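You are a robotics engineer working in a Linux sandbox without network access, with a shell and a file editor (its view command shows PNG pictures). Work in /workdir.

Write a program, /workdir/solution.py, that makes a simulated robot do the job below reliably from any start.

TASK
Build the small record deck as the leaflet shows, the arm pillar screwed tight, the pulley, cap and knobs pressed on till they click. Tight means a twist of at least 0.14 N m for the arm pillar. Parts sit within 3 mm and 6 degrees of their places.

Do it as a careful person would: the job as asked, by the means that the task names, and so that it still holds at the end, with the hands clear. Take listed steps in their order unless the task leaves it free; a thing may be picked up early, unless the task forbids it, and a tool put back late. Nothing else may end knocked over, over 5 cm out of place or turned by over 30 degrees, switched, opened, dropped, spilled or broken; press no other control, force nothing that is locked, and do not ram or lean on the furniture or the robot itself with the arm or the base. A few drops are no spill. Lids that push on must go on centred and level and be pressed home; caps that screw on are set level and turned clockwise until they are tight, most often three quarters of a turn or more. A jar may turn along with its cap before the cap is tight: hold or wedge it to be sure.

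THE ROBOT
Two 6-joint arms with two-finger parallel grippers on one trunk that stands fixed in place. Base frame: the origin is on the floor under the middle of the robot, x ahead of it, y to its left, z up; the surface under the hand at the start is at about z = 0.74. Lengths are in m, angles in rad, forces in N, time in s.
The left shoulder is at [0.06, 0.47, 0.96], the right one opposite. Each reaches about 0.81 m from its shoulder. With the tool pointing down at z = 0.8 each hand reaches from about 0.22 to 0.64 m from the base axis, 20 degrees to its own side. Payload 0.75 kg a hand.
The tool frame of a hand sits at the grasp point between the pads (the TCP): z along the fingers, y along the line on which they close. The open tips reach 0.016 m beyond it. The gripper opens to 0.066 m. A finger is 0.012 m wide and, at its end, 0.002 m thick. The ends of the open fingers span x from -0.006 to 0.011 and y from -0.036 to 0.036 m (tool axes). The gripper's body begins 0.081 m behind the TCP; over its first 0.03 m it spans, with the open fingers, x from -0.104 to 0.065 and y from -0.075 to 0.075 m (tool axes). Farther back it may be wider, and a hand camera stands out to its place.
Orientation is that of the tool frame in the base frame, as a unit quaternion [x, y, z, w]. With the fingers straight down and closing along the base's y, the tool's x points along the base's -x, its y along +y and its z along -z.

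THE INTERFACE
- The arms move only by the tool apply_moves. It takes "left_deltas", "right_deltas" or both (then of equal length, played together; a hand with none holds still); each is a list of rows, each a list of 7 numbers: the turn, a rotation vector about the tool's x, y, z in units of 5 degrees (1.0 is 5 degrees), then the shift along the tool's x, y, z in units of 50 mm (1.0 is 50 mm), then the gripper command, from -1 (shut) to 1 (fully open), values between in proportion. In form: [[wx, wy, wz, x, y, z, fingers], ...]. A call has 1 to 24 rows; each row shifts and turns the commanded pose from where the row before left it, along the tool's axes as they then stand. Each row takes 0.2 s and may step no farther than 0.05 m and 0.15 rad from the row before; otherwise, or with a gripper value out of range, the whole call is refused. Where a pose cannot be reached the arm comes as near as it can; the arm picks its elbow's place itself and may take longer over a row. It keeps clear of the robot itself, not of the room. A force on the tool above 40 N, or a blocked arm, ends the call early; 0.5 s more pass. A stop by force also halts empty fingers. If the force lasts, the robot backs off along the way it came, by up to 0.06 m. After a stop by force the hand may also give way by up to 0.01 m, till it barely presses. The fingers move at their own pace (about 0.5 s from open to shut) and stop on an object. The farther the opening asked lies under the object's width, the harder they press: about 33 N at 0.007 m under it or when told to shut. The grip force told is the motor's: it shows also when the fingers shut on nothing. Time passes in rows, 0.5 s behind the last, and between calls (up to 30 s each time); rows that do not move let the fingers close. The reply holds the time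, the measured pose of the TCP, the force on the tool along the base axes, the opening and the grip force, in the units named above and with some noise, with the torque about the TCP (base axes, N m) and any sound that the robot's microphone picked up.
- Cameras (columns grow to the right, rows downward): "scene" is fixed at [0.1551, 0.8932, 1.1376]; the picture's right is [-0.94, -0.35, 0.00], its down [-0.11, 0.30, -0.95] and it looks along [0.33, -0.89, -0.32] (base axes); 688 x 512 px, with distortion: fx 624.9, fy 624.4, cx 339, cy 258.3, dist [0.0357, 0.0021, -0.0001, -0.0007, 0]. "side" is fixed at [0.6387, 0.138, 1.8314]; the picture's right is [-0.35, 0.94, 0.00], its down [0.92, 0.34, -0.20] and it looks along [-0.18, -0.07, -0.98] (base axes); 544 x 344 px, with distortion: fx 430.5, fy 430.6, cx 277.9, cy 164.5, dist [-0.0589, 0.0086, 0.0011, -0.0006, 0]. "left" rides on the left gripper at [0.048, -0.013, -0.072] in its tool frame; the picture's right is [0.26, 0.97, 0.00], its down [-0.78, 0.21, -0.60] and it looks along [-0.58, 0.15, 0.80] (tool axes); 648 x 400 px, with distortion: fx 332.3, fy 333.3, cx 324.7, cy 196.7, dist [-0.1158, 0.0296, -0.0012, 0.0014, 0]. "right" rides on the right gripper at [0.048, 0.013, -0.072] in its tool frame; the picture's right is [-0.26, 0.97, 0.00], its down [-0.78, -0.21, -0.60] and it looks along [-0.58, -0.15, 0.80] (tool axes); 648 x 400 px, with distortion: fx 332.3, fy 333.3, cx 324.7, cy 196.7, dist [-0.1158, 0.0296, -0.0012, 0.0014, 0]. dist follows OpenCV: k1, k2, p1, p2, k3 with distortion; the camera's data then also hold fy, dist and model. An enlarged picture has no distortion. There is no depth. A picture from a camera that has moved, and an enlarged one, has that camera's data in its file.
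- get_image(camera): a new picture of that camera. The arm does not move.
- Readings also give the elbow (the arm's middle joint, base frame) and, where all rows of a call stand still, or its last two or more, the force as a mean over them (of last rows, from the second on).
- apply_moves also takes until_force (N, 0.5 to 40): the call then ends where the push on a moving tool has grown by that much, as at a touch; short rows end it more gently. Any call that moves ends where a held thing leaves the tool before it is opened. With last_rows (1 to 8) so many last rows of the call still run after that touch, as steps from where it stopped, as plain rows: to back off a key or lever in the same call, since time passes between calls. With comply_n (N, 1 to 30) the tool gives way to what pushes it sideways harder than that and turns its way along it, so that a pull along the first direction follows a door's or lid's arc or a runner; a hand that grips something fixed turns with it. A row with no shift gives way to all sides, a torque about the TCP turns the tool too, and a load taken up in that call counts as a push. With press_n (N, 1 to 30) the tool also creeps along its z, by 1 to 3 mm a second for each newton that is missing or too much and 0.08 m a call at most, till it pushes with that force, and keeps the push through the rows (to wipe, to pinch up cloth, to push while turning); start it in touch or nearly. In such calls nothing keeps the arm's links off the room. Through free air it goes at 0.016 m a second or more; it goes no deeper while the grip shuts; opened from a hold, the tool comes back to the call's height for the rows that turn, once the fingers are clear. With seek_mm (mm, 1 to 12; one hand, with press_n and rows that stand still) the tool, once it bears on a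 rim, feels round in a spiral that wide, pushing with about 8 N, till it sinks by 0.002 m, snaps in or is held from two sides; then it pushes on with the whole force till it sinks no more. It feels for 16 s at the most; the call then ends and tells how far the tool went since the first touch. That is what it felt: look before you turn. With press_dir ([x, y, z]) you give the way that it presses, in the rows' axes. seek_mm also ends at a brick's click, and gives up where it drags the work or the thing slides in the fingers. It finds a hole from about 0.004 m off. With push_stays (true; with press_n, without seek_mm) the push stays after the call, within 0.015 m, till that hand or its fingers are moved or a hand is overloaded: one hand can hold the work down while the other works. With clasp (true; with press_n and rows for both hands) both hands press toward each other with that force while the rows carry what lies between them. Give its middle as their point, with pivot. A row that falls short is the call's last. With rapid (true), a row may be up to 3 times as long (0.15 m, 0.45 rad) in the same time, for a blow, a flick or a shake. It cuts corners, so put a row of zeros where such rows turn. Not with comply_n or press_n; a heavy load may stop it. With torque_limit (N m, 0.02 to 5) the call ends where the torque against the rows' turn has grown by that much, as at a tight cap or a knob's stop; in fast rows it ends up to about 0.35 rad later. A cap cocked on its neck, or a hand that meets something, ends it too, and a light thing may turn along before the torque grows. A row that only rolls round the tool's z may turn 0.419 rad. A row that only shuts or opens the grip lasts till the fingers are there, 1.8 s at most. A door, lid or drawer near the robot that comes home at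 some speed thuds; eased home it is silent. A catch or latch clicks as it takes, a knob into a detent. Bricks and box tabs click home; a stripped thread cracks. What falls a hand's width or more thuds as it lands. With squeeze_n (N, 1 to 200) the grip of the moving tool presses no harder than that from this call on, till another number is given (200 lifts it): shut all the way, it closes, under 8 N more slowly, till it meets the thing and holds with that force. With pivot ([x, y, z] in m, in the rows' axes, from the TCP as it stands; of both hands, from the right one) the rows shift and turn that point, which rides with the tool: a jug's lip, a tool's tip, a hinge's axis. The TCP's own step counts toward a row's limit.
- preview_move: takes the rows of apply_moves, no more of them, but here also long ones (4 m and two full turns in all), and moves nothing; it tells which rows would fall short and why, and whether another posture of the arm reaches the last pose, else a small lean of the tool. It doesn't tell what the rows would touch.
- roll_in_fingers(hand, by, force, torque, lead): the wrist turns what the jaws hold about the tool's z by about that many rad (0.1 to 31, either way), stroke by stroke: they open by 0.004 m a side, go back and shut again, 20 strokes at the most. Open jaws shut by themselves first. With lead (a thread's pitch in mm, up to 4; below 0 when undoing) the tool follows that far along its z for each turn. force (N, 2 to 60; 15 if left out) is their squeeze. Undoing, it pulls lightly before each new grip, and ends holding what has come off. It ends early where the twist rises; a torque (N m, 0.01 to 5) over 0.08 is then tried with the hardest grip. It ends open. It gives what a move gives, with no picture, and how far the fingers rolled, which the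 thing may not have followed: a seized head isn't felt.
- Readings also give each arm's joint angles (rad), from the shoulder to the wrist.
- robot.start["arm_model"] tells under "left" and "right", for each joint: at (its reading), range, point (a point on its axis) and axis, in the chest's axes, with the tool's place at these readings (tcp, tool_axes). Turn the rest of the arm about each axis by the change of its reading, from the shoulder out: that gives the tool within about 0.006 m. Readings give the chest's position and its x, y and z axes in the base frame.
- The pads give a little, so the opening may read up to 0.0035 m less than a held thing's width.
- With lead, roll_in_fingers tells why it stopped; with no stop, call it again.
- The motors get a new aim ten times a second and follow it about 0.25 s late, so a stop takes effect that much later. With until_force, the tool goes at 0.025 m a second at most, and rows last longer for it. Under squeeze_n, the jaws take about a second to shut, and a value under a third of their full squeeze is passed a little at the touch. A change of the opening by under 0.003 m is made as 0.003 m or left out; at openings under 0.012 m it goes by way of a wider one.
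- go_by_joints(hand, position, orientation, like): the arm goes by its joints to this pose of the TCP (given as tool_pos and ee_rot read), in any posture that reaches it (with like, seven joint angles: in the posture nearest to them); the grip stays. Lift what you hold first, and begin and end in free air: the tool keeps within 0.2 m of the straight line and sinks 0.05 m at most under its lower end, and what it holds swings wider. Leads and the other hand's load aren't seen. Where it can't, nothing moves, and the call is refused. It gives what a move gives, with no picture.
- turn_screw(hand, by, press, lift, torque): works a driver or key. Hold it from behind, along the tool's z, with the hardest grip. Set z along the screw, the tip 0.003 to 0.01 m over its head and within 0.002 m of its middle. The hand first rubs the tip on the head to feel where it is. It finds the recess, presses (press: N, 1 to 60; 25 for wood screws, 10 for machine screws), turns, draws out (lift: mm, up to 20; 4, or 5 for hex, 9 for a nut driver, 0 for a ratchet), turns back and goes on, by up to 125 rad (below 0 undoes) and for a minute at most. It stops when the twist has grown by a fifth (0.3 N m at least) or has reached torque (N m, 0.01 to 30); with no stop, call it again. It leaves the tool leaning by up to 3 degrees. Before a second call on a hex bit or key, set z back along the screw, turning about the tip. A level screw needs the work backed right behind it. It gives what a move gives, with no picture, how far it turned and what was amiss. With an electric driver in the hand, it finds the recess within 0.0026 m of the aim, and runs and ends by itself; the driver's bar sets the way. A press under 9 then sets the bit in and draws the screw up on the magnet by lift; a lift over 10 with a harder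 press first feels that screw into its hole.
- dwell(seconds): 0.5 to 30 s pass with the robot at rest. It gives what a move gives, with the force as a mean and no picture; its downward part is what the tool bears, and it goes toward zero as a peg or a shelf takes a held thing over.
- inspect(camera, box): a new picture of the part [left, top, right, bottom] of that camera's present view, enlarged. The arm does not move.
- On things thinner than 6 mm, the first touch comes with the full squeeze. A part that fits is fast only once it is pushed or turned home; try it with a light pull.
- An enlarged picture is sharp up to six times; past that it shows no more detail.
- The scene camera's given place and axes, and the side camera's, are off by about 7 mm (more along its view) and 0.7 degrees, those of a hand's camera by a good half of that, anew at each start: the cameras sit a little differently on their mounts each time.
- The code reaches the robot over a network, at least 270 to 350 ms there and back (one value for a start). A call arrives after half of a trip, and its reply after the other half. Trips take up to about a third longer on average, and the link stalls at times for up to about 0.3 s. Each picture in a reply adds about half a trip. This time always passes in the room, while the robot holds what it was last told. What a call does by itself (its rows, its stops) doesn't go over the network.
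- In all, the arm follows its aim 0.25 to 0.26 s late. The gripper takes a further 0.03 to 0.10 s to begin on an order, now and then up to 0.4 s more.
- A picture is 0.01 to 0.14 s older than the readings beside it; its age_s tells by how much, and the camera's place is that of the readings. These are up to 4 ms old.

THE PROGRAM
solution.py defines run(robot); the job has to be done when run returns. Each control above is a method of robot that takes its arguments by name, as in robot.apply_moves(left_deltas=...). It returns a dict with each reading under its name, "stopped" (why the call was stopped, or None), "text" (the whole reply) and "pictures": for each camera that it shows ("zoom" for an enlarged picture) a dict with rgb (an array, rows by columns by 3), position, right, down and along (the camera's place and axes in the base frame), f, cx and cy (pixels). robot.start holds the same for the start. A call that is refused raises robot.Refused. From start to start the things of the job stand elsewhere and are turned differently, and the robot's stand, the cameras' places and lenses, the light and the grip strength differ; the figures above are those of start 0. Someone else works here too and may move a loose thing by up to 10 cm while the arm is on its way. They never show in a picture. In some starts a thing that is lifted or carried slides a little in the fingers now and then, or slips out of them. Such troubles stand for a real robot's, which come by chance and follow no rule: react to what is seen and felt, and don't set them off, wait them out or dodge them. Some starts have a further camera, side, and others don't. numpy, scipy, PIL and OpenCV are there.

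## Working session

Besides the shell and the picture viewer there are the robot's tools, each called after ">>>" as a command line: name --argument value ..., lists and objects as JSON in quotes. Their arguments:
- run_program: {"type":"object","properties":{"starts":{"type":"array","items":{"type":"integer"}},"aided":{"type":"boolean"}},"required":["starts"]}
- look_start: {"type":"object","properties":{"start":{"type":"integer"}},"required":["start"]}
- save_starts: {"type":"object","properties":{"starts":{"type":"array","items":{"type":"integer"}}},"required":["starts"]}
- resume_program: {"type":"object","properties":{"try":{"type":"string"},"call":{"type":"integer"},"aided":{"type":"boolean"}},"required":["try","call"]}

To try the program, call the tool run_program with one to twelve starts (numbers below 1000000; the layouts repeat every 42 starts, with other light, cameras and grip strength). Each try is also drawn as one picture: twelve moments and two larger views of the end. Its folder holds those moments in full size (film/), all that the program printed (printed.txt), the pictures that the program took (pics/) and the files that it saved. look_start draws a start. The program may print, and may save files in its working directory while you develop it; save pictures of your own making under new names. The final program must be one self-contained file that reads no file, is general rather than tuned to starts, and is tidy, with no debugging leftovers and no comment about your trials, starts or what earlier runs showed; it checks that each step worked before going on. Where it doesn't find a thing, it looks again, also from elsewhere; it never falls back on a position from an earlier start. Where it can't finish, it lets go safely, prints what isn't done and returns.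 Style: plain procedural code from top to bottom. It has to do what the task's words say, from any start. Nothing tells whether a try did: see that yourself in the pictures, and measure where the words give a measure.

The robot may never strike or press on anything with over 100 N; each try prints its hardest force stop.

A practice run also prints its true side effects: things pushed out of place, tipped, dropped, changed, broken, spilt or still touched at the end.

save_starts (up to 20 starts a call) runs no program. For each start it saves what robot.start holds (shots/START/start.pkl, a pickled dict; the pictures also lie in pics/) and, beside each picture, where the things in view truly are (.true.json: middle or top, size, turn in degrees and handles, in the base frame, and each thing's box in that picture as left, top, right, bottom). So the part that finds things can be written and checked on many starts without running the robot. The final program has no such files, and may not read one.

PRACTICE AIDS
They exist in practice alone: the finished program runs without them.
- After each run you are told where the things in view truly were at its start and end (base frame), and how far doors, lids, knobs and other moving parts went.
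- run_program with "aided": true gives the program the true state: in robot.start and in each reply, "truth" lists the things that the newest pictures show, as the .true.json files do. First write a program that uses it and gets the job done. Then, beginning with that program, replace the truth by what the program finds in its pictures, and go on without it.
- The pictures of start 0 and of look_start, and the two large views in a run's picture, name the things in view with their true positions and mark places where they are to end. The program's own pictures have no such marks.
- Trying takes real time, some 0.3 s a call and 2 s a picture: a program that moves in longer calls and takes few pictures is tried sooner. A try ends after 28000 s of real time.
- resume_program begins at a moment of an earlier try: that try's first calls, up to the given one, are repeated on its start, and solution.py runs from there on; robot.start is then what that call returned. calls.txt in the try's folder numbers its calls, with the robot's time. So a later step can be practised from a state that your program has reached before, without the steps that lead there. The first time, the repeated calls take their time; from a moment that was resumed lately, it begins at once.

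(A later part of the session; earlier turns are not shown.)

```bash
cd /workdir; cat src/a_*.py src/b_*.py
```

```text
"""Builds the small record deck with two arms.

Every part is found and measured by fitting its edges to the hand cameras' pictures.
Poses are 4 x 4 matrices; lengths are in metres unless a name says mm.
"""
from types import SimpleNamespace

import cv2
import numpy as np
from scipy.spatial import ConvexHull
from scipy.spatial.transform import Rotation

# ---------------------------------------------------------------- geometry

MM = 0.001
DEG = np.pi / 180
EX, EY, EZ = np.eye(3)


def unit(v):
    v = np.asarray(v, float)
    return v / np.maximum(np.linalg.norm(v, axis=-1, keepdims=True), 1e-12)


def norm(v):
    return float(np.linalg.norm(v))


def wrap(angle):
    return (angle + np.pi) % (2 * np.pi) - np.pi


def rot(vector):
    return cv2.Rodrigues(np.array(vector, float))[0]


def rotvec(R):
    return Rotation.from_matrix(R).as_rotvec()


def angle_between(a, b):
    return float(np.arccos(np.clip(unit(a) @ unit(b), -1, 1)))


def swing(a, b):
    """The smallest rotation that takes direction a to direction b."""
    axis = np.cross(a, b)
    if norm(axis) < 1e-9:
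        axis = np.cross(a, (0.6, 0.48, 0.64))
    return rot(unit(axis) * angle_between(a, b))


def frame(p=(0, 0, 0), R=None):
    T = np.eye(4)
    T[:3, 3] = p
    if R is not None:
        T[:3, :3] = R
    return T


def inv(T):
    return frame(-T[:3, :3].T @ T[:3, 3], T[:3, :3].T)


def carry(T, points):
    return np.asarray(points) @ T[:3, :3].T + T[:3, 3]


def shifted(T, shift):
    return frame(T[:3, 3] + shift, T[:3, :3])


def nudged(T, twist):
    return frame(T[:3, 3] + twist[:3], rot(twist[3:]) @ T[:3, :3])


def twist_between(A, B):
    """The shift and turn, in the outer frame's axes, that take pose A to pose B."""
    return np.r_[B[:3, 3] - A[:3, 3], rotvec(B[:3, :3] @ A[:3, :3].T)]


def heading(v):
    return float(np.arctan2(v[1], v[0]))


# ---------------------------------------------------------------- shapes
# A shape holds convex solids (for hiding and for clearance) and points on its edges. An edge point is a row of:
# place, step to the next point, the normals of the two faces that meet there, and the edge's number.
# The measures of the pieces are in millimetres.

def line(a, b, normal_a, normal_b, tag=0):
    n = max(2, int(norm(b - a) / (0.5 * MM)))
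    rest = np.r_[(b - a) / n, normal_a, normal_b, tag]
    return np.c_[a + np.outer((np.arange(n) + 0.5) / n, b - a), np.tile(rest, (n, 1))]


def circle(centre, axis, radius, face_a, face_b):
    """A round edge; each face's normal is given as (outward, along the axis)."""
    n = max(16, int(2 * np.pi * radius / (0.5 * MM)))
    a = np.arange(n) * 2 * np.pi / n
    out = np.c_[np.cos(a), np.sin(a), 0 * a] @ swing(EZ, axis).T
    normals = [unit(f[0] * out + f[1] * axis) for f in (face_a, face_b)]
    return np.c_[centre + radius * out, np.cross(axis, out) * 2 * np.pi * radius / n, *normals, 0 * a]


def piece(edges=(), solids=(), barrels=(), patches=()):
    return SimpleNamespace(edges=list(edges), solids=list(solids), barrels=list(barrels), patches=list(patches))


def convex(normals, offsets, corners, radius=0, axis=None):
    centre = (corners.min(0) + corners.max(0)) / 2
    return SimpleNamespace(normals=np.array(normals), offsets=np.array(offsets), corners=corners, centre=centre,
                           bound=np.linalg.norm(corners - centre, axis=1).max(), radius=radius, axis=axis)


def cylinder(radius, low, high, colour, bevel=(0, 0), at=(0, 0, 0), axis=EZ, middle=None):
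    r, low, high, at = radius * MM, low * MM, high * MM, np.array(at) * MM
    edges = []
    for end, cut, way in ((low, bevel[0] * MM, -1), (high, bevel[1] * MM, 1)):
        if cut:
            edges.append(circle(at + axis * (end - way * cut), axis, r, (1, 0), (1, way)))
        edges.append(circle(at + axis * end, axis, r - cut, (1, way if cut else 0), (0, way)))
    a = np.arange(16) * np.pi / 8
    rim = r * np.c_[np.cos(a), np.sin(a), 0 * a] @ swing(EZ, axis).T
    solid = convex([axis, -axis], [at @ axis + high, -at @ axis - low],
                   np.r_[at + rim + axis * low, at + rim + axis * high], r, axis)
    patches = [(at + out + axis * height, out / r, colour) for out in rim
               for height in np.arange(low + 3 * MM, high - 2.5 * MM, max(4 * MM, (high - low) / 6))]
    for share, shade in ((1 - 3 * MM / r, colour), (0.5, middle or colour))[:(radius > 5.5) + (radius > 12)]:
        patches += [(at + out * share + axis * end, axis * way, shade) for out in rim for end, way in ((low, -1), (high, 1))]
    barrel = (at + axis * (low + bevel[0] * MM), axis, high - low - sum(bevel) * MM, r)
    return piece(edges, [solid], [barrel] if barrel[2] > 1.5 * MM else [], patches)


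def block(low, high, colour):
    low, high = np.array(low) * MM, np.array(high) * MM
    edges = []
    for i in range(3):
        j, k = (i + 1) % 3, (i + 2) % 3
        for side_j, side_k in ((-1, -1), (-1, 1), (1, -1), (1, 1)):
            a = low.copy()
            a[j], a[k] = (high if side_j > 0 else low)[j], (high if side_k > 0 else low)[k]
            edges.append(line(a, a + np.eye(3)[i] * (high - low)[i], side_j * np.eye(3)[j], side_k * np.eye(3)[k]))
    corners = np.array([[x, y, z] for x in (low[0], high[0]) for y in (low[1], high[1]) for z in (low[2], high[2])])
    middle, normals = (low + high) / 2, np.r_[np.eye(3), -np.eye(3)]
    patches = [(middle + (corner - middle) * (0.45 + 0.55 * np.abs(normal)), normal, colour)
               for normal in normals for corner in corners if (corner - middle) @ normal > 0]
    return piece(edges, [convex(normals, np.r_[high, -low], corners)], patches=patches)


def hull(corners):
    corners = np.array(corners, float) * MM
    faces = np.unique(ConvexHull(corners).equations.round(7), axis=0)
    return piece(solids=[convex(faces[:, :3], -faces[:, 3], corners)])


def ring(radius, height, way=1, at=(0, 0, 0), axis=EZ):
    """A round mark or the rim of a hole on a face that looks along the axis (way 1) or against it (-1)."""
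    return piece([circle((np.array(at) + axis * height) * MM, axis, radius * MM, (0, way), (0, way))])


def end_face(radius, height, way, colour):
    """The middle of a round end: the mouth of a hole, or plain if it has a colour of its own."""
    spots = np.array([(0, 0), (1, 0), (0, 1), (-1, 0), (0, -1)]) * 0.4 * radius
    patches = [(np.r_[spot, height] * MM, EZ * way, colour) for spot in spots] * 2
    return piece(ring(radius, height, way).edges if colour == "hole" else [], patches=patches)


def ends(radius, length, colour):
    """A hole in the lower end and none in the upper."""
    return end_face(radius, 0, -1, "hole"), end_face(radius, length, 1, colour)


def outline(corners, normal):
    """A straight-sided mark or the rim of a hole on a face."""
    corners = np.array(corners) * MM
    return piece([line(a, b, normal, normal) for a, b in zip(corners, np.roll(corners, -1, 0))])


def shape_of(*pieces):
    edges = [e for p in pieces for e in p.edges]
    edges = [np.c_[e[:, :12], np.full(len(e), i)] for i, e in enumerate(edges)]
    barrels = [b + (len(edges) + i,) for i, b in enumerate(b for p in pieces for b in p.barrels)]
    solids = [s for p in pieces for s in p.solids]
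    patches = [np.array(column) for column in zip(*[patch for p in pieces for patch in p.patches])]
    return SimpleNamespace(edges=np.vstack(edges) if edges else np.zeros((0, 13)), barrels=barrels, solids=solids,
                           patches=patches,
                           corners=np.vstack([s.corners for s in solids] or [np.zeros(3)]))


# The plinth's frame: the middle of its top, x to the right and y to the back as seen from the knobs' side.
BEARING, IDLER_POST, MOTOR_SHAFT = (-25, 8, 0), (-66, 48.2, 0), (-75.5, 21.8, 0)
STUD, SOCKET, KNOB_SHAFTS = (105, 55, 0), (105, -20, 0), ((-117, -75, 0), (56, -80, 0))
PLINTH_TOP = 36 * MM

SHAPES = {
    "plinth": shape_of(
        block((-139.5, -99.5, -28.7), (139.5, 99.5, 0), "wood"),
        ring(10.9, 0.3, at=BEARING), ring(5.1, 0.3, at=BEARING),
        cylinder(7, 0, 3, "metal", at=IDLER_POST), cylinder(3, 3, 16, "metal", (0, 1), IDLER_POST),
        ring(9, 1, at=MOTOR_SHAFT), cylinder(2, 1, 11, "metal", (0, 0.8), MOTOR_SHAFT),
        cylinder(4, 0, 14, "metal", (0, 1), STUD),
        outline(np.array(SOCKET) + [(-5.3, -3.7, 0), (5.3, -3.7, 0), (5.3, 3.7, 0), (-5.3, 3.7, 0)], EZ),
        *[cylinder(6, 0, 2, "metal", at=at) for at in KNOB_SHAFTS],
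        *[cylinder(3, 2, 12, "metal", (0, 1), at) for at in KNOB_SHAFTS]),
    "idler": shape_of(cylinder(20, 0, 12, "red", middle="metal"),
                      ring(14.6, 12), ring(4.3, 12), ring(14.6, 0, -1), ring(4.3, 0, -1)),
    "pulley": shape_of(cylinder(7, 0, 15, "brass", (0, 1)), *ends(3.3, 15, "brass")),
    "spindle": shape_of(cylinder(5, 0, 24, "metal", (1, 0)), cylinder(14, 24, 42, "metal"),
                        cylinder(3.5, 42, 70, "metal", (0, 1))),
    "platter": shape_of(cylinder(85, 0, 20, "metal"), cylinder(83, 20, 22, "cork"), cylinder(18.5, 22, 34, "metal"),
                        ring(3.7, 34)),
    "rest": shape_of(block((-4.5, -3, 0), (4.5, 3, 10), "cream"), block((-9, -6, 10), (9, 6, 40), "cream"),
                     block((-9, -6, 40), (-5, 6, 50), "cream"), block((5, -6, 40), (9, 6, 50), "cream")),
    "pillar": shape_of(cylinder(13, 0, 24, "black"), cylinder(4, 24, 49, "metal", (0, 1.2)), ring(5, 0, -1)),
    "arm": shape_of(cylinder(11, 0, 16, "metal"), ring(4.2, 16),
                    cylinder(3.6, -101, -10, "metal", at=(0, 0, 8), axis=EY),
                    block((-2.5, -114, 5.5), (2.5, -101, 10.5), "metal"),
                    cylinder(5.5, 10, 16.5, "metal", at=(0, 0, 8), axis=EY),
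                    cylinder(3.5, 16.5, 40, "metal", (0, 1), (0, 0, 8), EY)),
    "cap": shape_of(cylinder(9.5, 0, 14, "orange", (0, 1.5)), *ends(5, 14, "orange")),
    "headshell": shape_of(block((-8, -15, 7), (8, 15, 21), "black"), block((-6, -13, 0), (6, 9, 7), "red"),
                          outline([(-3, 15, 11), (3, 15, 11), (3, 15, 17), (-3, 15, 17)], EY)),
    "counterweight": shape_of(cylinder(12, -9, 9, "metal"), ring(5.3, 9), ring(5.3, -9, -1)),
    "weight": shape_of(cylinder(20, 0, 16, "brass", (0, 2)), *ends(5, 16, "brass")),
    "knob": shape_of(cylinder(11, 0, 16, "cream", (0, 1.5)), *ends(4, 16, "cream")),
}

# The board's frame: the middle of its top, with the plinth's axes as both are laid out.
BOARD_THICKNESS = 10 * MM
BOARD = shape_of(block((-390, -160, -10), (390, 160, 0), "green"))
HOLDERS = shape_of(cylinder(11, 0, 12, "green", at=(194.5, 75, 0)), block((183, -4, 0), (206, 4, 22), "green"),
                   block((251, 8, 0), (256, 32, 4), "green"), block((274, 8, 0), (279, 32, 4), "green"),
                   block((321, -57, 0), (350, -33, 10), "green"), cylinder(10.5, 0, 22, "green", at=(-340, -110, 0)))

# The gripper, in the tool frame. A finger's sections are (z, x from, x to, y from, y to), y from its pad outward.
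FINGER_TIP = np.array([3.7, 0, 16]) * MM
FINGER_SECTIONS = ((16, -1.5, 9, 0.3, 1.5), (-20, -13.6, 19.7, 3.4, 16.5), (-42, -22, 28, 5, 23), (-81, -16, 20, 6, 26))
GRIPPER_BODY = shape_of(
    block((-24, -75, -108), (26, 75, -81), "black"), block((-26, -26, -230), (26, 26, -108), "black"),
    hull([(x, y, z) for x, z in ((24, -81), (42, -72), (57, -65), (69, -82), (52, -97), (24, -97)) for y in (-28, 28)]),
    hull([(x, y, z) for x, z in ((-24, -108), (-97, -98), (-110, -118), (-70, -150), (-24, -145)) for y in (-26, 26)]))


def fingers(gap):
    pieces = []
    for side in (-1, 1):
        sections = [[(x, side * (gap / MM / 2 + y), s[0]) for x in s[1:3] for y in s[3:5]] for s in FINGER_SECTIONS]
        pieces += [hull(a + b) for a, b in zip(sections, sections[1:])]
    return shape_of(*pieces)


def finger_edges(gap):
    """The edges of the open fingers that the hand's own camera sees."""
    heel, fork = (-1.51, 0.3, 15.9), (2.54, 1.9, -2.41)
    ends = [(heel, (8.96, 0.3, 15.9)), (heel, (-13.56, 3.43, -20)), (fork, (-3.41, 3.43, -20)),
            (fork, (6.07, 3.43, -20)), ((8.96, 0.54, 15.9), (16.29, 15.74, -20))]
    return shape_of(piece([line(*[(np.array(p) * MM + EY * gap / 2) * (1, side, 1) for p in pair], EX, EX)
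                           for side in (-1, 1) for pair in ends]))
```

```bash
cd /workdir; cat src/c_*.py src/d_*.py src/e_*.py
```

```text
# ---------------------------------------------------------------- pictures and edge fitting

def make_view(picture, pose=None):
    """A picture with its lens and its camera's pose (x right, y down, z along the view)."""
    if pose is None:
        pose = given_camera(picture)
    return SimpleNamespace(
        pose=pose, f=picture["f"], fy=picture.get("fy", picture["f"]), cx=picture["cx"], cy=picture["cy"],
        dist=np.array(picture.get("dist", np.zeros(5)), float), rgb=picture["rgb"], blockers=[],
        levels=[picture["rgb"].astype(np.float32)], cache={})


def given_camera(picture):
    u, _, vt = np.linalg.svd(np.c_[picture["right"], picture["down"], picture["along"]])
    return frame(picture["position"], u @ vt)


def project(view, points):
    """Pixels and depths of points."""
    local = (np.atleast_2d(points) - view.pose[:3, 3]) @ view.pose[:3, :3]
    depth = np.maximum(local[:, 2], 1e-4)
    x, y = local[:, 0] / depth, local[:, 1] / depth
    k1, k2, p1, p2, _ = view.dist
    r2 = x * x + y * y
    bend = 1 + k1 * np.minimum(r2, 2.5) + k2 * np.minimum(r2, 2.5) ** 2
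    u = view.f * (x * bend + 2 * p1 * x * y + p2 * (r2 + 2 * x * x)) + view.cx
    v = view.fy * (y * bend + p1 * (r2 + 2 * y * y) + 2 * p2 * x * y) + view.cy
    return np.c_[u, v], depth


def rays(view, pixels):
    lens = np.array([[view.f, 0, view.cx], [0, view.fy, view.cy], [0, 0, 1]])
    flat = cv2.undistortPoints(np.array(pixels, float).reshape(-1, 1, 2), lens, view.dist).reshape(-1, 2)
    return unit(np.c_[flat, np.ones(len(flat))] @ view.pose[:3, :3].T)


def on_level(view, pixels, height):
    """Where the pixels' rays meet a level plane."""
    ray, eye = rays(view, pixels), view.pose[:3, 3]
    return eye + ray * ((height - eye[2]) / np.minimum(ray[:, 2], -1e-3))[:, None]


def in_picture(view, pixels, margin=2):
    rows, columns = view.rgb.shape[:2]
    return (pixels >= margin).all(1) & (pixels[:, 0] < columns - 1 - margin) & (pixels[:, 1] < rows - 1 - margin)


def level(view, n):
    while len(view.levels) <= n:
        view.levels.append(cv2.pyrDown(view.levels[-1]))
    return view.levels[n]


def sample(image, pixels):
    flat = np.ascontiguousarray(pixels.reshape(len(pixels), -1, 2), np.float32)
    values = cv2.remap(image, flat, None, cv2.INTER_LINEAR, borderMode=cv2.BORDER_REPLICATE)
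    return values.reshape(pixels.shape[:-1] + image.shape[2:])


def hidden(solids, points, eye, slack=0.15 * MM):
    """Which points the solids hide from the eye; all in the solids' own frame."""
    way = eye - points
    blocked = np.zeros(len(points), bool)
    for solid in solids:
        offset = solid.centre - points
        along = np.clip((offset * way).sum(1) / (way * way).sum(1), 0, 1)
        near = np.flatnonzero((((offset - along[:, None] * way) ** 2).sum(1) < solid.bound ** 2) & ~blocked)
        if not len(near):
            continue
        p, d = points[near], way[near]
        gap, rate = solid.offsets - slack - p @ solid.normals.T, d @ solid.normals.T
        t = gap / np.where(np.abs(rate) < 1e-12, 1e-12, rate)
        enter = np.where(rate <= -1e-12, t, 0).max(1).clip(0)
        leave = np.where(rate > -1e-12, t, 1).min(1).clip(None, 1)
        if solid.radius:
            p, d = p - solid.centre, d - np.outer(d @ solid.axis, solid.axis)
            p = p - np.outer(p @ solid.axis, solid.axis)
            a, b = (d * d).sum(1) + 1e-15, (p * d).sum(1)
            root = np.sqrt(np.maximum(b * b - a * ((p * p).sum(1) - (solid.radius - slack) ** 2), 0))
            enter, leave = np.maximum(enter, (-b - root) / a), np.minimum(leave, (-b + root) / a)
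        blocked[near] = enter < leave
    return blocked


def unblocked(view, points):
    free = np.ones(len(points), bool)
    for shape, T in view.blockers:
        back = inv(T)
        free &= ~hidden(shape.solids, carry(back, points), carry(back, view.pose[:3, 3]))
    return free


def visible_edges(shape, T, view, spacing):
    """Points about `spacing` pixels apart on the edges that the view shows, with their normals in the picture."""
    eye = carry(inv(T), view.pose[:3, 3])
    edges = shape.edges
    sight = unit(eye - edges[:, 0:3])
    edges = [edges[np.maximum((sight * edges[:, 6:9]).sum(1), (sight * edges[:, 9:12]).sum(1)) > 0.03]]
    for start, axis, length, radius, tag in shape.barrels:
        across = eye - start - axis * ((eye - start) @ axis)
        if norm(across) > 1.3 * radius:
            cosine, toward = radius / norm(across), unit(across)
            for side in (-1, 1):
                out = cosine * toward + side * np.sqrt(1 - cosine ** 2) * np.cross(axis, toward)
                edges.append(line(start + radius * out, start + radius * out + length * axis, out, out, tag))
    edges = np.vstack(edges)
    points = carry(T, edges[:, :3])
    pixels, depth = project(view, points)
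    step = project(view, points + edges[:, 3:6] @ T[:3, :3].T)[0] - pixels
    length = np.linalg.norm(step, axis=1) * (in_picture(view, pixels) & (depth > 0.02))
    keep = np.flatnonzero(np.diff(np.floor(np.cumsum(np.minimum(length / spacing, 1))), prepend=0) > 0)
    keep = keep[~hidden(shape.solids, edges[keep, :3], eye)]
    keep = keep[unblocked(view, points[keep])]
    return edges[keep], pixels[keep], unit(step[keep])[:, ::-1] * (1, -1), depth[keep]


def edge_candidates(view, pixels, normals, reach):
    """Offsets (pixels) and strengths (0 to 1) of the colour steps along each normal."""
    n = int(np.clip(np.ceil(np.log2(reach / 14)), 0, 4))
    scale = 2 ** n
    half = int(np.ceil(reach / scale / 0.7)) + 2
    offsets = np.arange(-half, half + 1) * 0.7
    lines = pixels[:, None] / scale + normals[:, None] * offsets[None, :, None]
    along = normals[:, None, ::-1] * (1, -1)
    profile = sum(sample(level(view, n), lines + k * along) for k in (-1.3, 0, 1.3)) / 3
    slope = profile[:, 2:] - profile[:, :-2]
    contrast = np.linalg.norm(slope, axis=2)
    relative = contrast / np.sqrt(profile[:, 1:-1].mean(2) + 25)
    before, here, after = contrast[:, :-2], contrast[:, 1:-1], contrast[:, 2:]
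    peak = (here > before) & (here >= after)
    fraction = 0.5 * (before - after) / np.where(peak, before - 2 * here + after, -1)
    strength = relative[:, 1:-1] ** 2
    strength = strength / (strength + 1.0 + 0.05 * strength.max(1, keepdims=True))
    return (offsets[2:-2] + 0.7 * fraction * peak) * scale, strength * peak


def edge_terms(shape, T, view, reach, spacing):
    """Edge candidates of one view, in metres at the object, and how a twist of T moves the model's edges."""
    edges, pixels, normals, depth = visible_edges(shape, T, view, spacing)
    if len(edges) < 3:
        return None
    size = depth / view.f
    offsets, strengths = edge_candidates(view, pixels, normals, max(reach / np.median(size), 2.5))
    points = carry(T, edges[:, :3])
    slopes = np.stack([((project(view, points + 1e-5 * e)[0] - pixels) * normals).sum(1) for e in np.eye(3)], 1)
    slopes *= size[:, None] / 1e-5
    return SimpleNamespace(offsets=offsets * size[:, None], strengths=strengths, size=size, edges=edges,
                           pixels=pixels, jacobian=np.c_[slopes, np.cross(points - T[:3, 3], slopes)])


def best_matches(term, predicted, width):
    """For each edge point: its likeliest offset, and how good that match is."""
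    width = np.maximum(width, 0.8 * term.size)[:, None]
    merit = term.strengths * np.exp(-0.5 * ((term.offsets - predicted[:, None]) / width) ** 2)
    rows, best = np.arange(len(merit)), merit.argmax(1)
    return term.offsets[rows, best], merit[rows, best], width[:, 0]


def stiffness(shift, turn):
    """A prior's information matrix from its spreads along and about the frame's axes."""
    return np.diag(np.r_[np.ones(3) * shift, np.ones(3) * turn] ** -2.0)


def fit_pose(shape, T, views, prior, widths, anchor=None, spacing=4):
    """Moves T so that the shape's edges meet those in the views, in rounds of narrowing widths."""
    anchor = T if anchor is None else anchor
    result = SimpleNamespace(pose=T, score=0.0, count=0, information=prior, terms=[])
    for width in widths:
        terms = [t for t in (edge_terms(shape, T, v, 2.5 * width, spacing) for v in views) if t]
        if not terms:
            return result
        twist, pull = np.zeros(6), twist_between(T, anchor)
        for narrow in (1, 0.8, 0.6):
            information, gradient, merits = prior.copy(), prior @ pull, []
            for term in terms:
                offsets, merit, used = best_matches(term, term.jacobian @ twist, width * narrow)
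                weighted = term.jacobian * (merit / (4 * used ** 2 + (used / MM * used) ** 2 * 8))[:, None]
                information += weighted.T @ term.jacobian
                gradient += weighted.T @ offsets
                merits.append(merit)
            twist = np.linalg.solve(information, gradient)
        T = nudged(T, twist)
        merits = np.concatenate(merits)
        result = SimpleNamespace(pose=T, score=float(merits.mean()), count=len(merits),
                                 information=information, terms=terms)
    return result


def edge_maps(view, n):
    """Edge strength of a pyramid level across eight directions, spread by about a pixel."""
    if ("edges", n) not in view.cache:
        image = cv2.GaussianBlur(level(view, n), (0, 0), 0.6)
        gx, gy = (cv2.Sobel(image, -1, dx, 1 - dx, scale=0.175) for dx in (1, 0))
        light = image.mean(2) + 25
        xx, xy, yy = ((a * b).sum(2) / light for a, b in ((gx, gx), (gx, gy), (gy, gy)))
        maps = []
        for a in np.arange(8) * np.pi / 8:
            across = np.cos(a) ** 2 * xx + np.sin(2 * a) * xy + np.sin(a) ** 2 * yy
            maps.append(np.pad(across * (across / (xx + yy + 1e-6)) ** 3 / (xx + yy + 2.0), 1))
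        view.cache["edges", n] = np.array(maps, np.float32)
    return view.cache["edges", n]


def shift_search(shape, T, view, reach, grain, count=1):
    """The best poses among those that T takes as the camera pans; reach and grain are metres at the object."""
    eye = view.pose[:3, 3]
    edges, pixels, normals, depth = visible_edges(shape, T, view, 2)
    if len(edges) < 8:
        return []
    size = np.median(depth) / view.f
    n = int(np.clip(np.round(np.log2(grain / size)), 0, 4))
    pick = np.linspace(0, len(edges) - 1, min(len(edges), 260)).astype(int)
    half = int(np.ceil(reach / size / 2 ** n))
    maps = edge_maps(view, n)
    bins = np.round(np.arctan2(normals[pick, 1], normals[pick, 0]) / (np.pi / 8)).astype(int) % 8
    spots, steps = np.round(pixels[pick] / 2 ** n).astype(int) + 1, np.arange(-half, half + 1)
    rows = np.clip(spots[:, 1, None] + steps, 0, maps.shape[1] - 1)
    columns = np.clip(spots[:, 0, None] + steps, 0, maps.shape[2] - 1)
    scores = maps[bins[:, None, None], rows[:, :, None], columns[:, None, :]].mean(0)
    peaks = np.argwhere(scores >= cv2.dilate(scores, np.ones((3, 3))))
    peaks = peaks[np.argsort(-scores[peaks[:, 0], peaks[:, 1]])[:count]]
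    middle, found = pixels.mean(0), []
    for row, column in peaks:
        pan = swing(*rays(view, [middle, middle + (np.array([column, row]) - half) * 2 ** n]))
        found.append((float(scores[row, column]), frame(eye + pan @ (T[:3, 3] - eye), pan @ T[:3, :3])))
    return found



# ---------------------------------------------------------------- the arms' geometry and its errors
# Joint vectors are (waist, shoulder, elbow, forearm roll, wrist pitch, wrist roll), signed as the right arm reads them.

SHOULDERS = {"left": np.array([0.06, 0.47, 0.96]), "right": np.array([0.06, -0.47, 0.96])}
JOINT_SIGNS = {"left": np.array([-1, 1, 1, -1, 1, -1]), "right": np.ones(6)}
UPPER_ARM, FOREARM, HAND = np.array([0.05955, 0, 0.3]), 0.3, 0.1998
TOOL_AXES = np.array([[0, 0, 1], [0, 1, 0], [-1, 0, 0]])
# Usable ranges: they leave out the stretched elbow and the straight wrist.
JOINT_LOW, JOINT_HIGH = np.array([-1.7, -1.2, 0.45, -2.4, 0.3, -2.9]), np.array([1.7, 1.17, 2.85, 2.4, 1.95, 2.9])

# The calibration holds, for each arm, six joint offsets, five joints' give under gravity and a twist of the tool;
# then the plinth's x, y, z and heading. These are the spreads before anything is seen.
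ARM_SPREADS = np.r_[0.03, 0.015, 0.015, 0.06, 0.06, 0.08, [0.006] * 5, [1.5 * MM] * 3, [0.3 * DEG] * 3]
PLINTH_SPREADS = np.array([0.03, 0.03, 0.003, 0.2])
PLINTH_STATE = slice(2 * len(ARM_SPREADS), None)
TABLE_HEIGHT = 0.74

S = SimpleNamespace()  # All that is known of the robot and the job.


class Setback(Exception):
    """Something did not go as intended; the step is tried again."""


def chain(arm, q):
    """The tool's pose, and the joints' axes and points, at these joint angles."""
    waist = rot(EZ * q[0])
    upper = waist @ rot(EY * q[1])
    fore = upper @ rot(EY * (q[2] - np.pi / 2))
    wrist = fore @ rot(EX * q[3]) @ rot(EY * q[4])
    elbow_at = arm.shoulder + upper @ UPPER_ARM
    wrist_at = elbow_at + fore[:, 0] * FOREARM
    tool = frame(wrist_at + wrist[:, 0] * HAND, wrist @ rot(EX * q[5]) @ TOOL_AXES)
    axes = np.array([EZ, waist[:, 1], waist[:, 1], fore[:, 0], wrist[:, 1], wrist[:, 0]])
    return tool, axes, np.array([arm.shoulder] * 2 + [elbow_at] + [wrist_at] * 3)


def joints_for(arm, T):
    """The joint angles for one tool pose or a stack of them; a pose too far away gives a stretched elbow."""
    wrist = T[..., :3, 3] - T[..., :3, 2] * HAND - arm.shoulder
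    waist, out = np.arctan2(wrist[..., 1], wrist[..., 0]), np.hypot(wrist[..., 0], wrist[..., 1])
    span, upper = np.hypot(out, wrist[..., 2]), norm(UPPER_ARM)
    rise = np.arctan2(wrist[..., 2], out) + np.arccos(
        np.clip((upper ** 2 + span ** 2 - FOREARM ** 2) / (2 * upper * span), -1, 1))
    slope = np.arctan2(wrist[..., 2] - upper * np.sin(rise), out - upper * np.cos(rise))
    shoulder = np.arctan2(UPPER_ARM[2], UPPER_ARM[0]) - rise
    along = np.stack([np.cos(waist) * np.cos(slope), np.sin(waist) * np.cos(slope), np.sin(slope)], -1)
    across = np.stack([-np.sin(waist), np.cos(waist), 0 * waist], -1)
    M = np.stack([along, across, np.cross(along, across)], -2) @ T[..., :3, :3] @ TOOL_AXES.T
    return np.stack([waist, shoulder, np.pi / 2 - slope - shoulder, np.arctan2(M[..., 1, 0], -M[..., 2, 0]),
                     np.arccos(np.clip(M[..., 0, 0], -1, 1)), np.arctan2(M[..., 0, 1], M[..., 0, 2])], -1)


def joints_at(arm, T, near):
    """Sharpens coarsely read joint angles with a pose that was read beside them."""
    tool, axes, points = chain(arm, near)
    weights = np.r_[[1 / (0.05 * MM)] * 3, [1 / 0.001] * 3]
    slopes = np.c_[np.cross(axes, tool[:3, 3] - points), axes].T * weights[:, None]
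    return near + np.linalg.solve(slopes.T @ slopes + np.eye(6) / 0.001 ** 2,
                                  slopes.T @ (twist_between(tool, T) * weights))


def gravity_levers(arm, q):
    """The load of gravity on each joint but the waist, as a share of the usual."""
    tool, axes, points = chain(arm, q)
    lever = carry(tool, (-0.015, 0, -0.11)) - points
    return (lever[:, 0] * axes[:, 1] - lever[:, 1] * axes[:, 0])[1:] / (0.4, 0.3, 0.06, 0.06, 0.015)


def joint_errors(arm, q, calibration):
    own = calibration[arm.state]
    return own[:6] + np.r_[0, own[6:11] * gravity_levers(arm, q)]


def tool_error(arm, calibration):
    return nudged(np.eye(4), calibration[arm.state][11:])


def true_tool(arm, q=None, calibration=None):
    """Where the tool really is when the joints read q."""
    q = arm.q if q is None else q
    calibration = S.calibration if calibration is None else calibration
    return chain(arm, q + joint_errors(arm, q, calibration))[0] @ tool_error(arm, calibration)


def reading_for(arm, T):
    """What the joints must read for the tool really to be at T."""
    q = joints_for(arm, T @ inv(tool_error(arm, S.calibration)))
    return q - joint_errors(arm, q - S.calibration[arm.state][:6], S.calibration)


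def within_reach(arm, T, margin=0.0):
    q = joints_for(arm, T) - S.calibration[arm.state][:6]
    return ((q > JOINT_LOW + margin) & (q < JOINT_HIGH - margin)).all(-1)


def plinth_pose(calibration=None):
    x, y, z, turn = (S.calibration if calibration is None else calibration)[PLINTH_STATE]
    return frame((x, y, z), rot(EZ * turn))


# ---------------------------------------------------------------- free space
# The room is a map of heights on a millimetre grid, in three versions with growing margins round the things.

EXACT, TIGHT, ROOMY = 0, 1, 2
MAP_CORNER, MAP_SIZE = np.array([-0.1, -0.9]), (1100, 1800)


def cells(points):
    return np.round((points[..., :2] - MAP_CORNER) / MM).astype(np.int32)


def raise_ground(ground, corners):
    spots = cv2.convexHull(np.ascontiguousarray(cells(corners)[:, ::-1]))[:, 0]
    low, high = np.clip(spots.min(0), 0, None), np.clip(spots.max(0) + 1, 0, None)
    patch = ground[low[1]:high[1], low[0]:high[0]]
    if patch.size:
        np.maximum(patch, cv2.fillConvexPoly(np.zeros_like(patch), spots - low, float(corners[:, 2].max())), out=patch)


def bodies(without=()):
    """The shapes and poses of all that is known to stand on the table."""
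    fixed = [] if S.board is None else [(BOARD, S.board), (HOLDERS, S.board), (SHAPES["plinth"], plinth_pose())]
    return fixed + [(part.shape, pose_of(part)) for part in S.parts
                    if part.pose is not None and not any(part is other for other in without)]


def pose_of(part):
    """A mounted part's pose is kept in the plinth's frame."""
    return plinth_pose() @ part.pose if part.mounted else part.pose


def ground_map(things):
    """Heights of the table, the robot's stand, the leaflet behind the board and the given things."""
    ground = np.full(MAP_SIZE, TABLE_HEIGHT, np.float32)
    raise_ground(ground, np.array([(x, y, 0.85) for x in (-0.1, 0.185) for y in (-0.9, 0.9)]))
    for shoulder in SHOULDERS.values():
        raise_ground(ground, shoulder + np.array([(x, y, 0.04) for x in (-0.1, 0.1) for y in (-0.1, 0.1)]))
    if S.board is None:
        raise_ground(ground, np.array([(x, y, 0.85) for x in (0.2, 0.8) for y in (-0.7, 0.7)]))
    board = frame((0.44, 0, TABLE_HEIGHT + BOARD_THICKNESS), rot(EZ * -np.pi / 2)) if S.board is None else S.board
    for back in np.arange(0, 0.16, 0.008):
        raise_ground(ground, carry(board, [(x, y, 1.8 * back - 0.008) for x in (-0.3, 0.3) for y in (0.195 + back, 0.6)]))
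    for shape, T in things:
        for solid in shape.solids:
            raise_ground(ground, carry(T, solid.corners))
    discs = [cv2.getStructuringElement(cv2.MORPH_ELLIPSE, (n, n)) for n in (5, 17)]
    return np.array([ground, cv2.dilate(ground, discs[0]), cv2.dilate(ground, discs[1]) + 4 * MM])


def fixed_ground():
    """Heights of the table, the board, the tone arm's pedestal and the plinth, drawn in a little at their edges."""
    ground = np.full(MAP_SIZE, S.board[2, 3] - BOARD_THICKNESS, np.float32)
    raise_ground(ground, carry(S.board, BOARD.corners))
    raise_ground(ground, carry(S.board, HOLDERS.solids[0].corners))
    raise_ground(ground, carry(plinth_pose(), SHAPES["plinth"].solids[0].corners))
    return cv2.erode(ground, np.ones((5, 5)))


def height_at(ground, points):
    spots = np.clip(cells(points), 0, np.array(MAP_SIZE) - 1)
    return ground[spots[..., 0], spots[..., 1]]


def skin(shape, spacing):
    """Points on the surfaces of a shape's solids, about `spacing` apart."""
    points = []
    for solid in shape.solids:
        for a, b, c in solid.corners[ConvexHull(solid.corners).simplices]:
            n = int(max(norm(a - b), norm(b - c), norm(c - a)) / spacing * 1.5) + 1
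            i, j = np.triu_indices(n + 1)
            points.append(a + np.outer(j / n, b - a) + np.outer(i / n, c - b))
    points = np.vstack(points)
    points = points[np.argsort(-np.linalg.norm(points - points.mean(0), axis=1))]
    return points[np.unique(np.round(points / spacing), axis=0, return_index=True)[1]]


BODY_SKIN = skin(GRIPPER_BODY, 14 * MM)
FINGER_SKIN = np.r_[[p for p in skin(fingers(0), 3.5 * MM) if p[2] > -12 * MM],
                    [p for p in skin(fingers(0), 9 * MM) if p[2] <= -12 * MM]]


def hand_points(gap):
    """Points on the gripper, and for each the least map that it must clear: the exact one near the finger tips."""
    points = np.r_[FINGER_SKIN + np.outer(np.sign(FINGER_SKIN[:, 1]), EY * gap / 2), BODY_SKIN]
    return points, np.where(points[:, 2] < -25 * MM, TIGHT, EXACT)


def clearance(ground, T, points, maps):
    """The least height of the points over the ground, for one pose or a stack of them."""
    placed = points @ np.swapaxes(T[..., :3, :3], -1, -2) + T[..., None, :3, 3]
    spots = np.clip(cells(placed), 0, np.array(MAP_SIZE) - 1)
    return (placed[..., 2] - ground[maps, spots[..., 0], spots[..., 1]]).min(-1)
```

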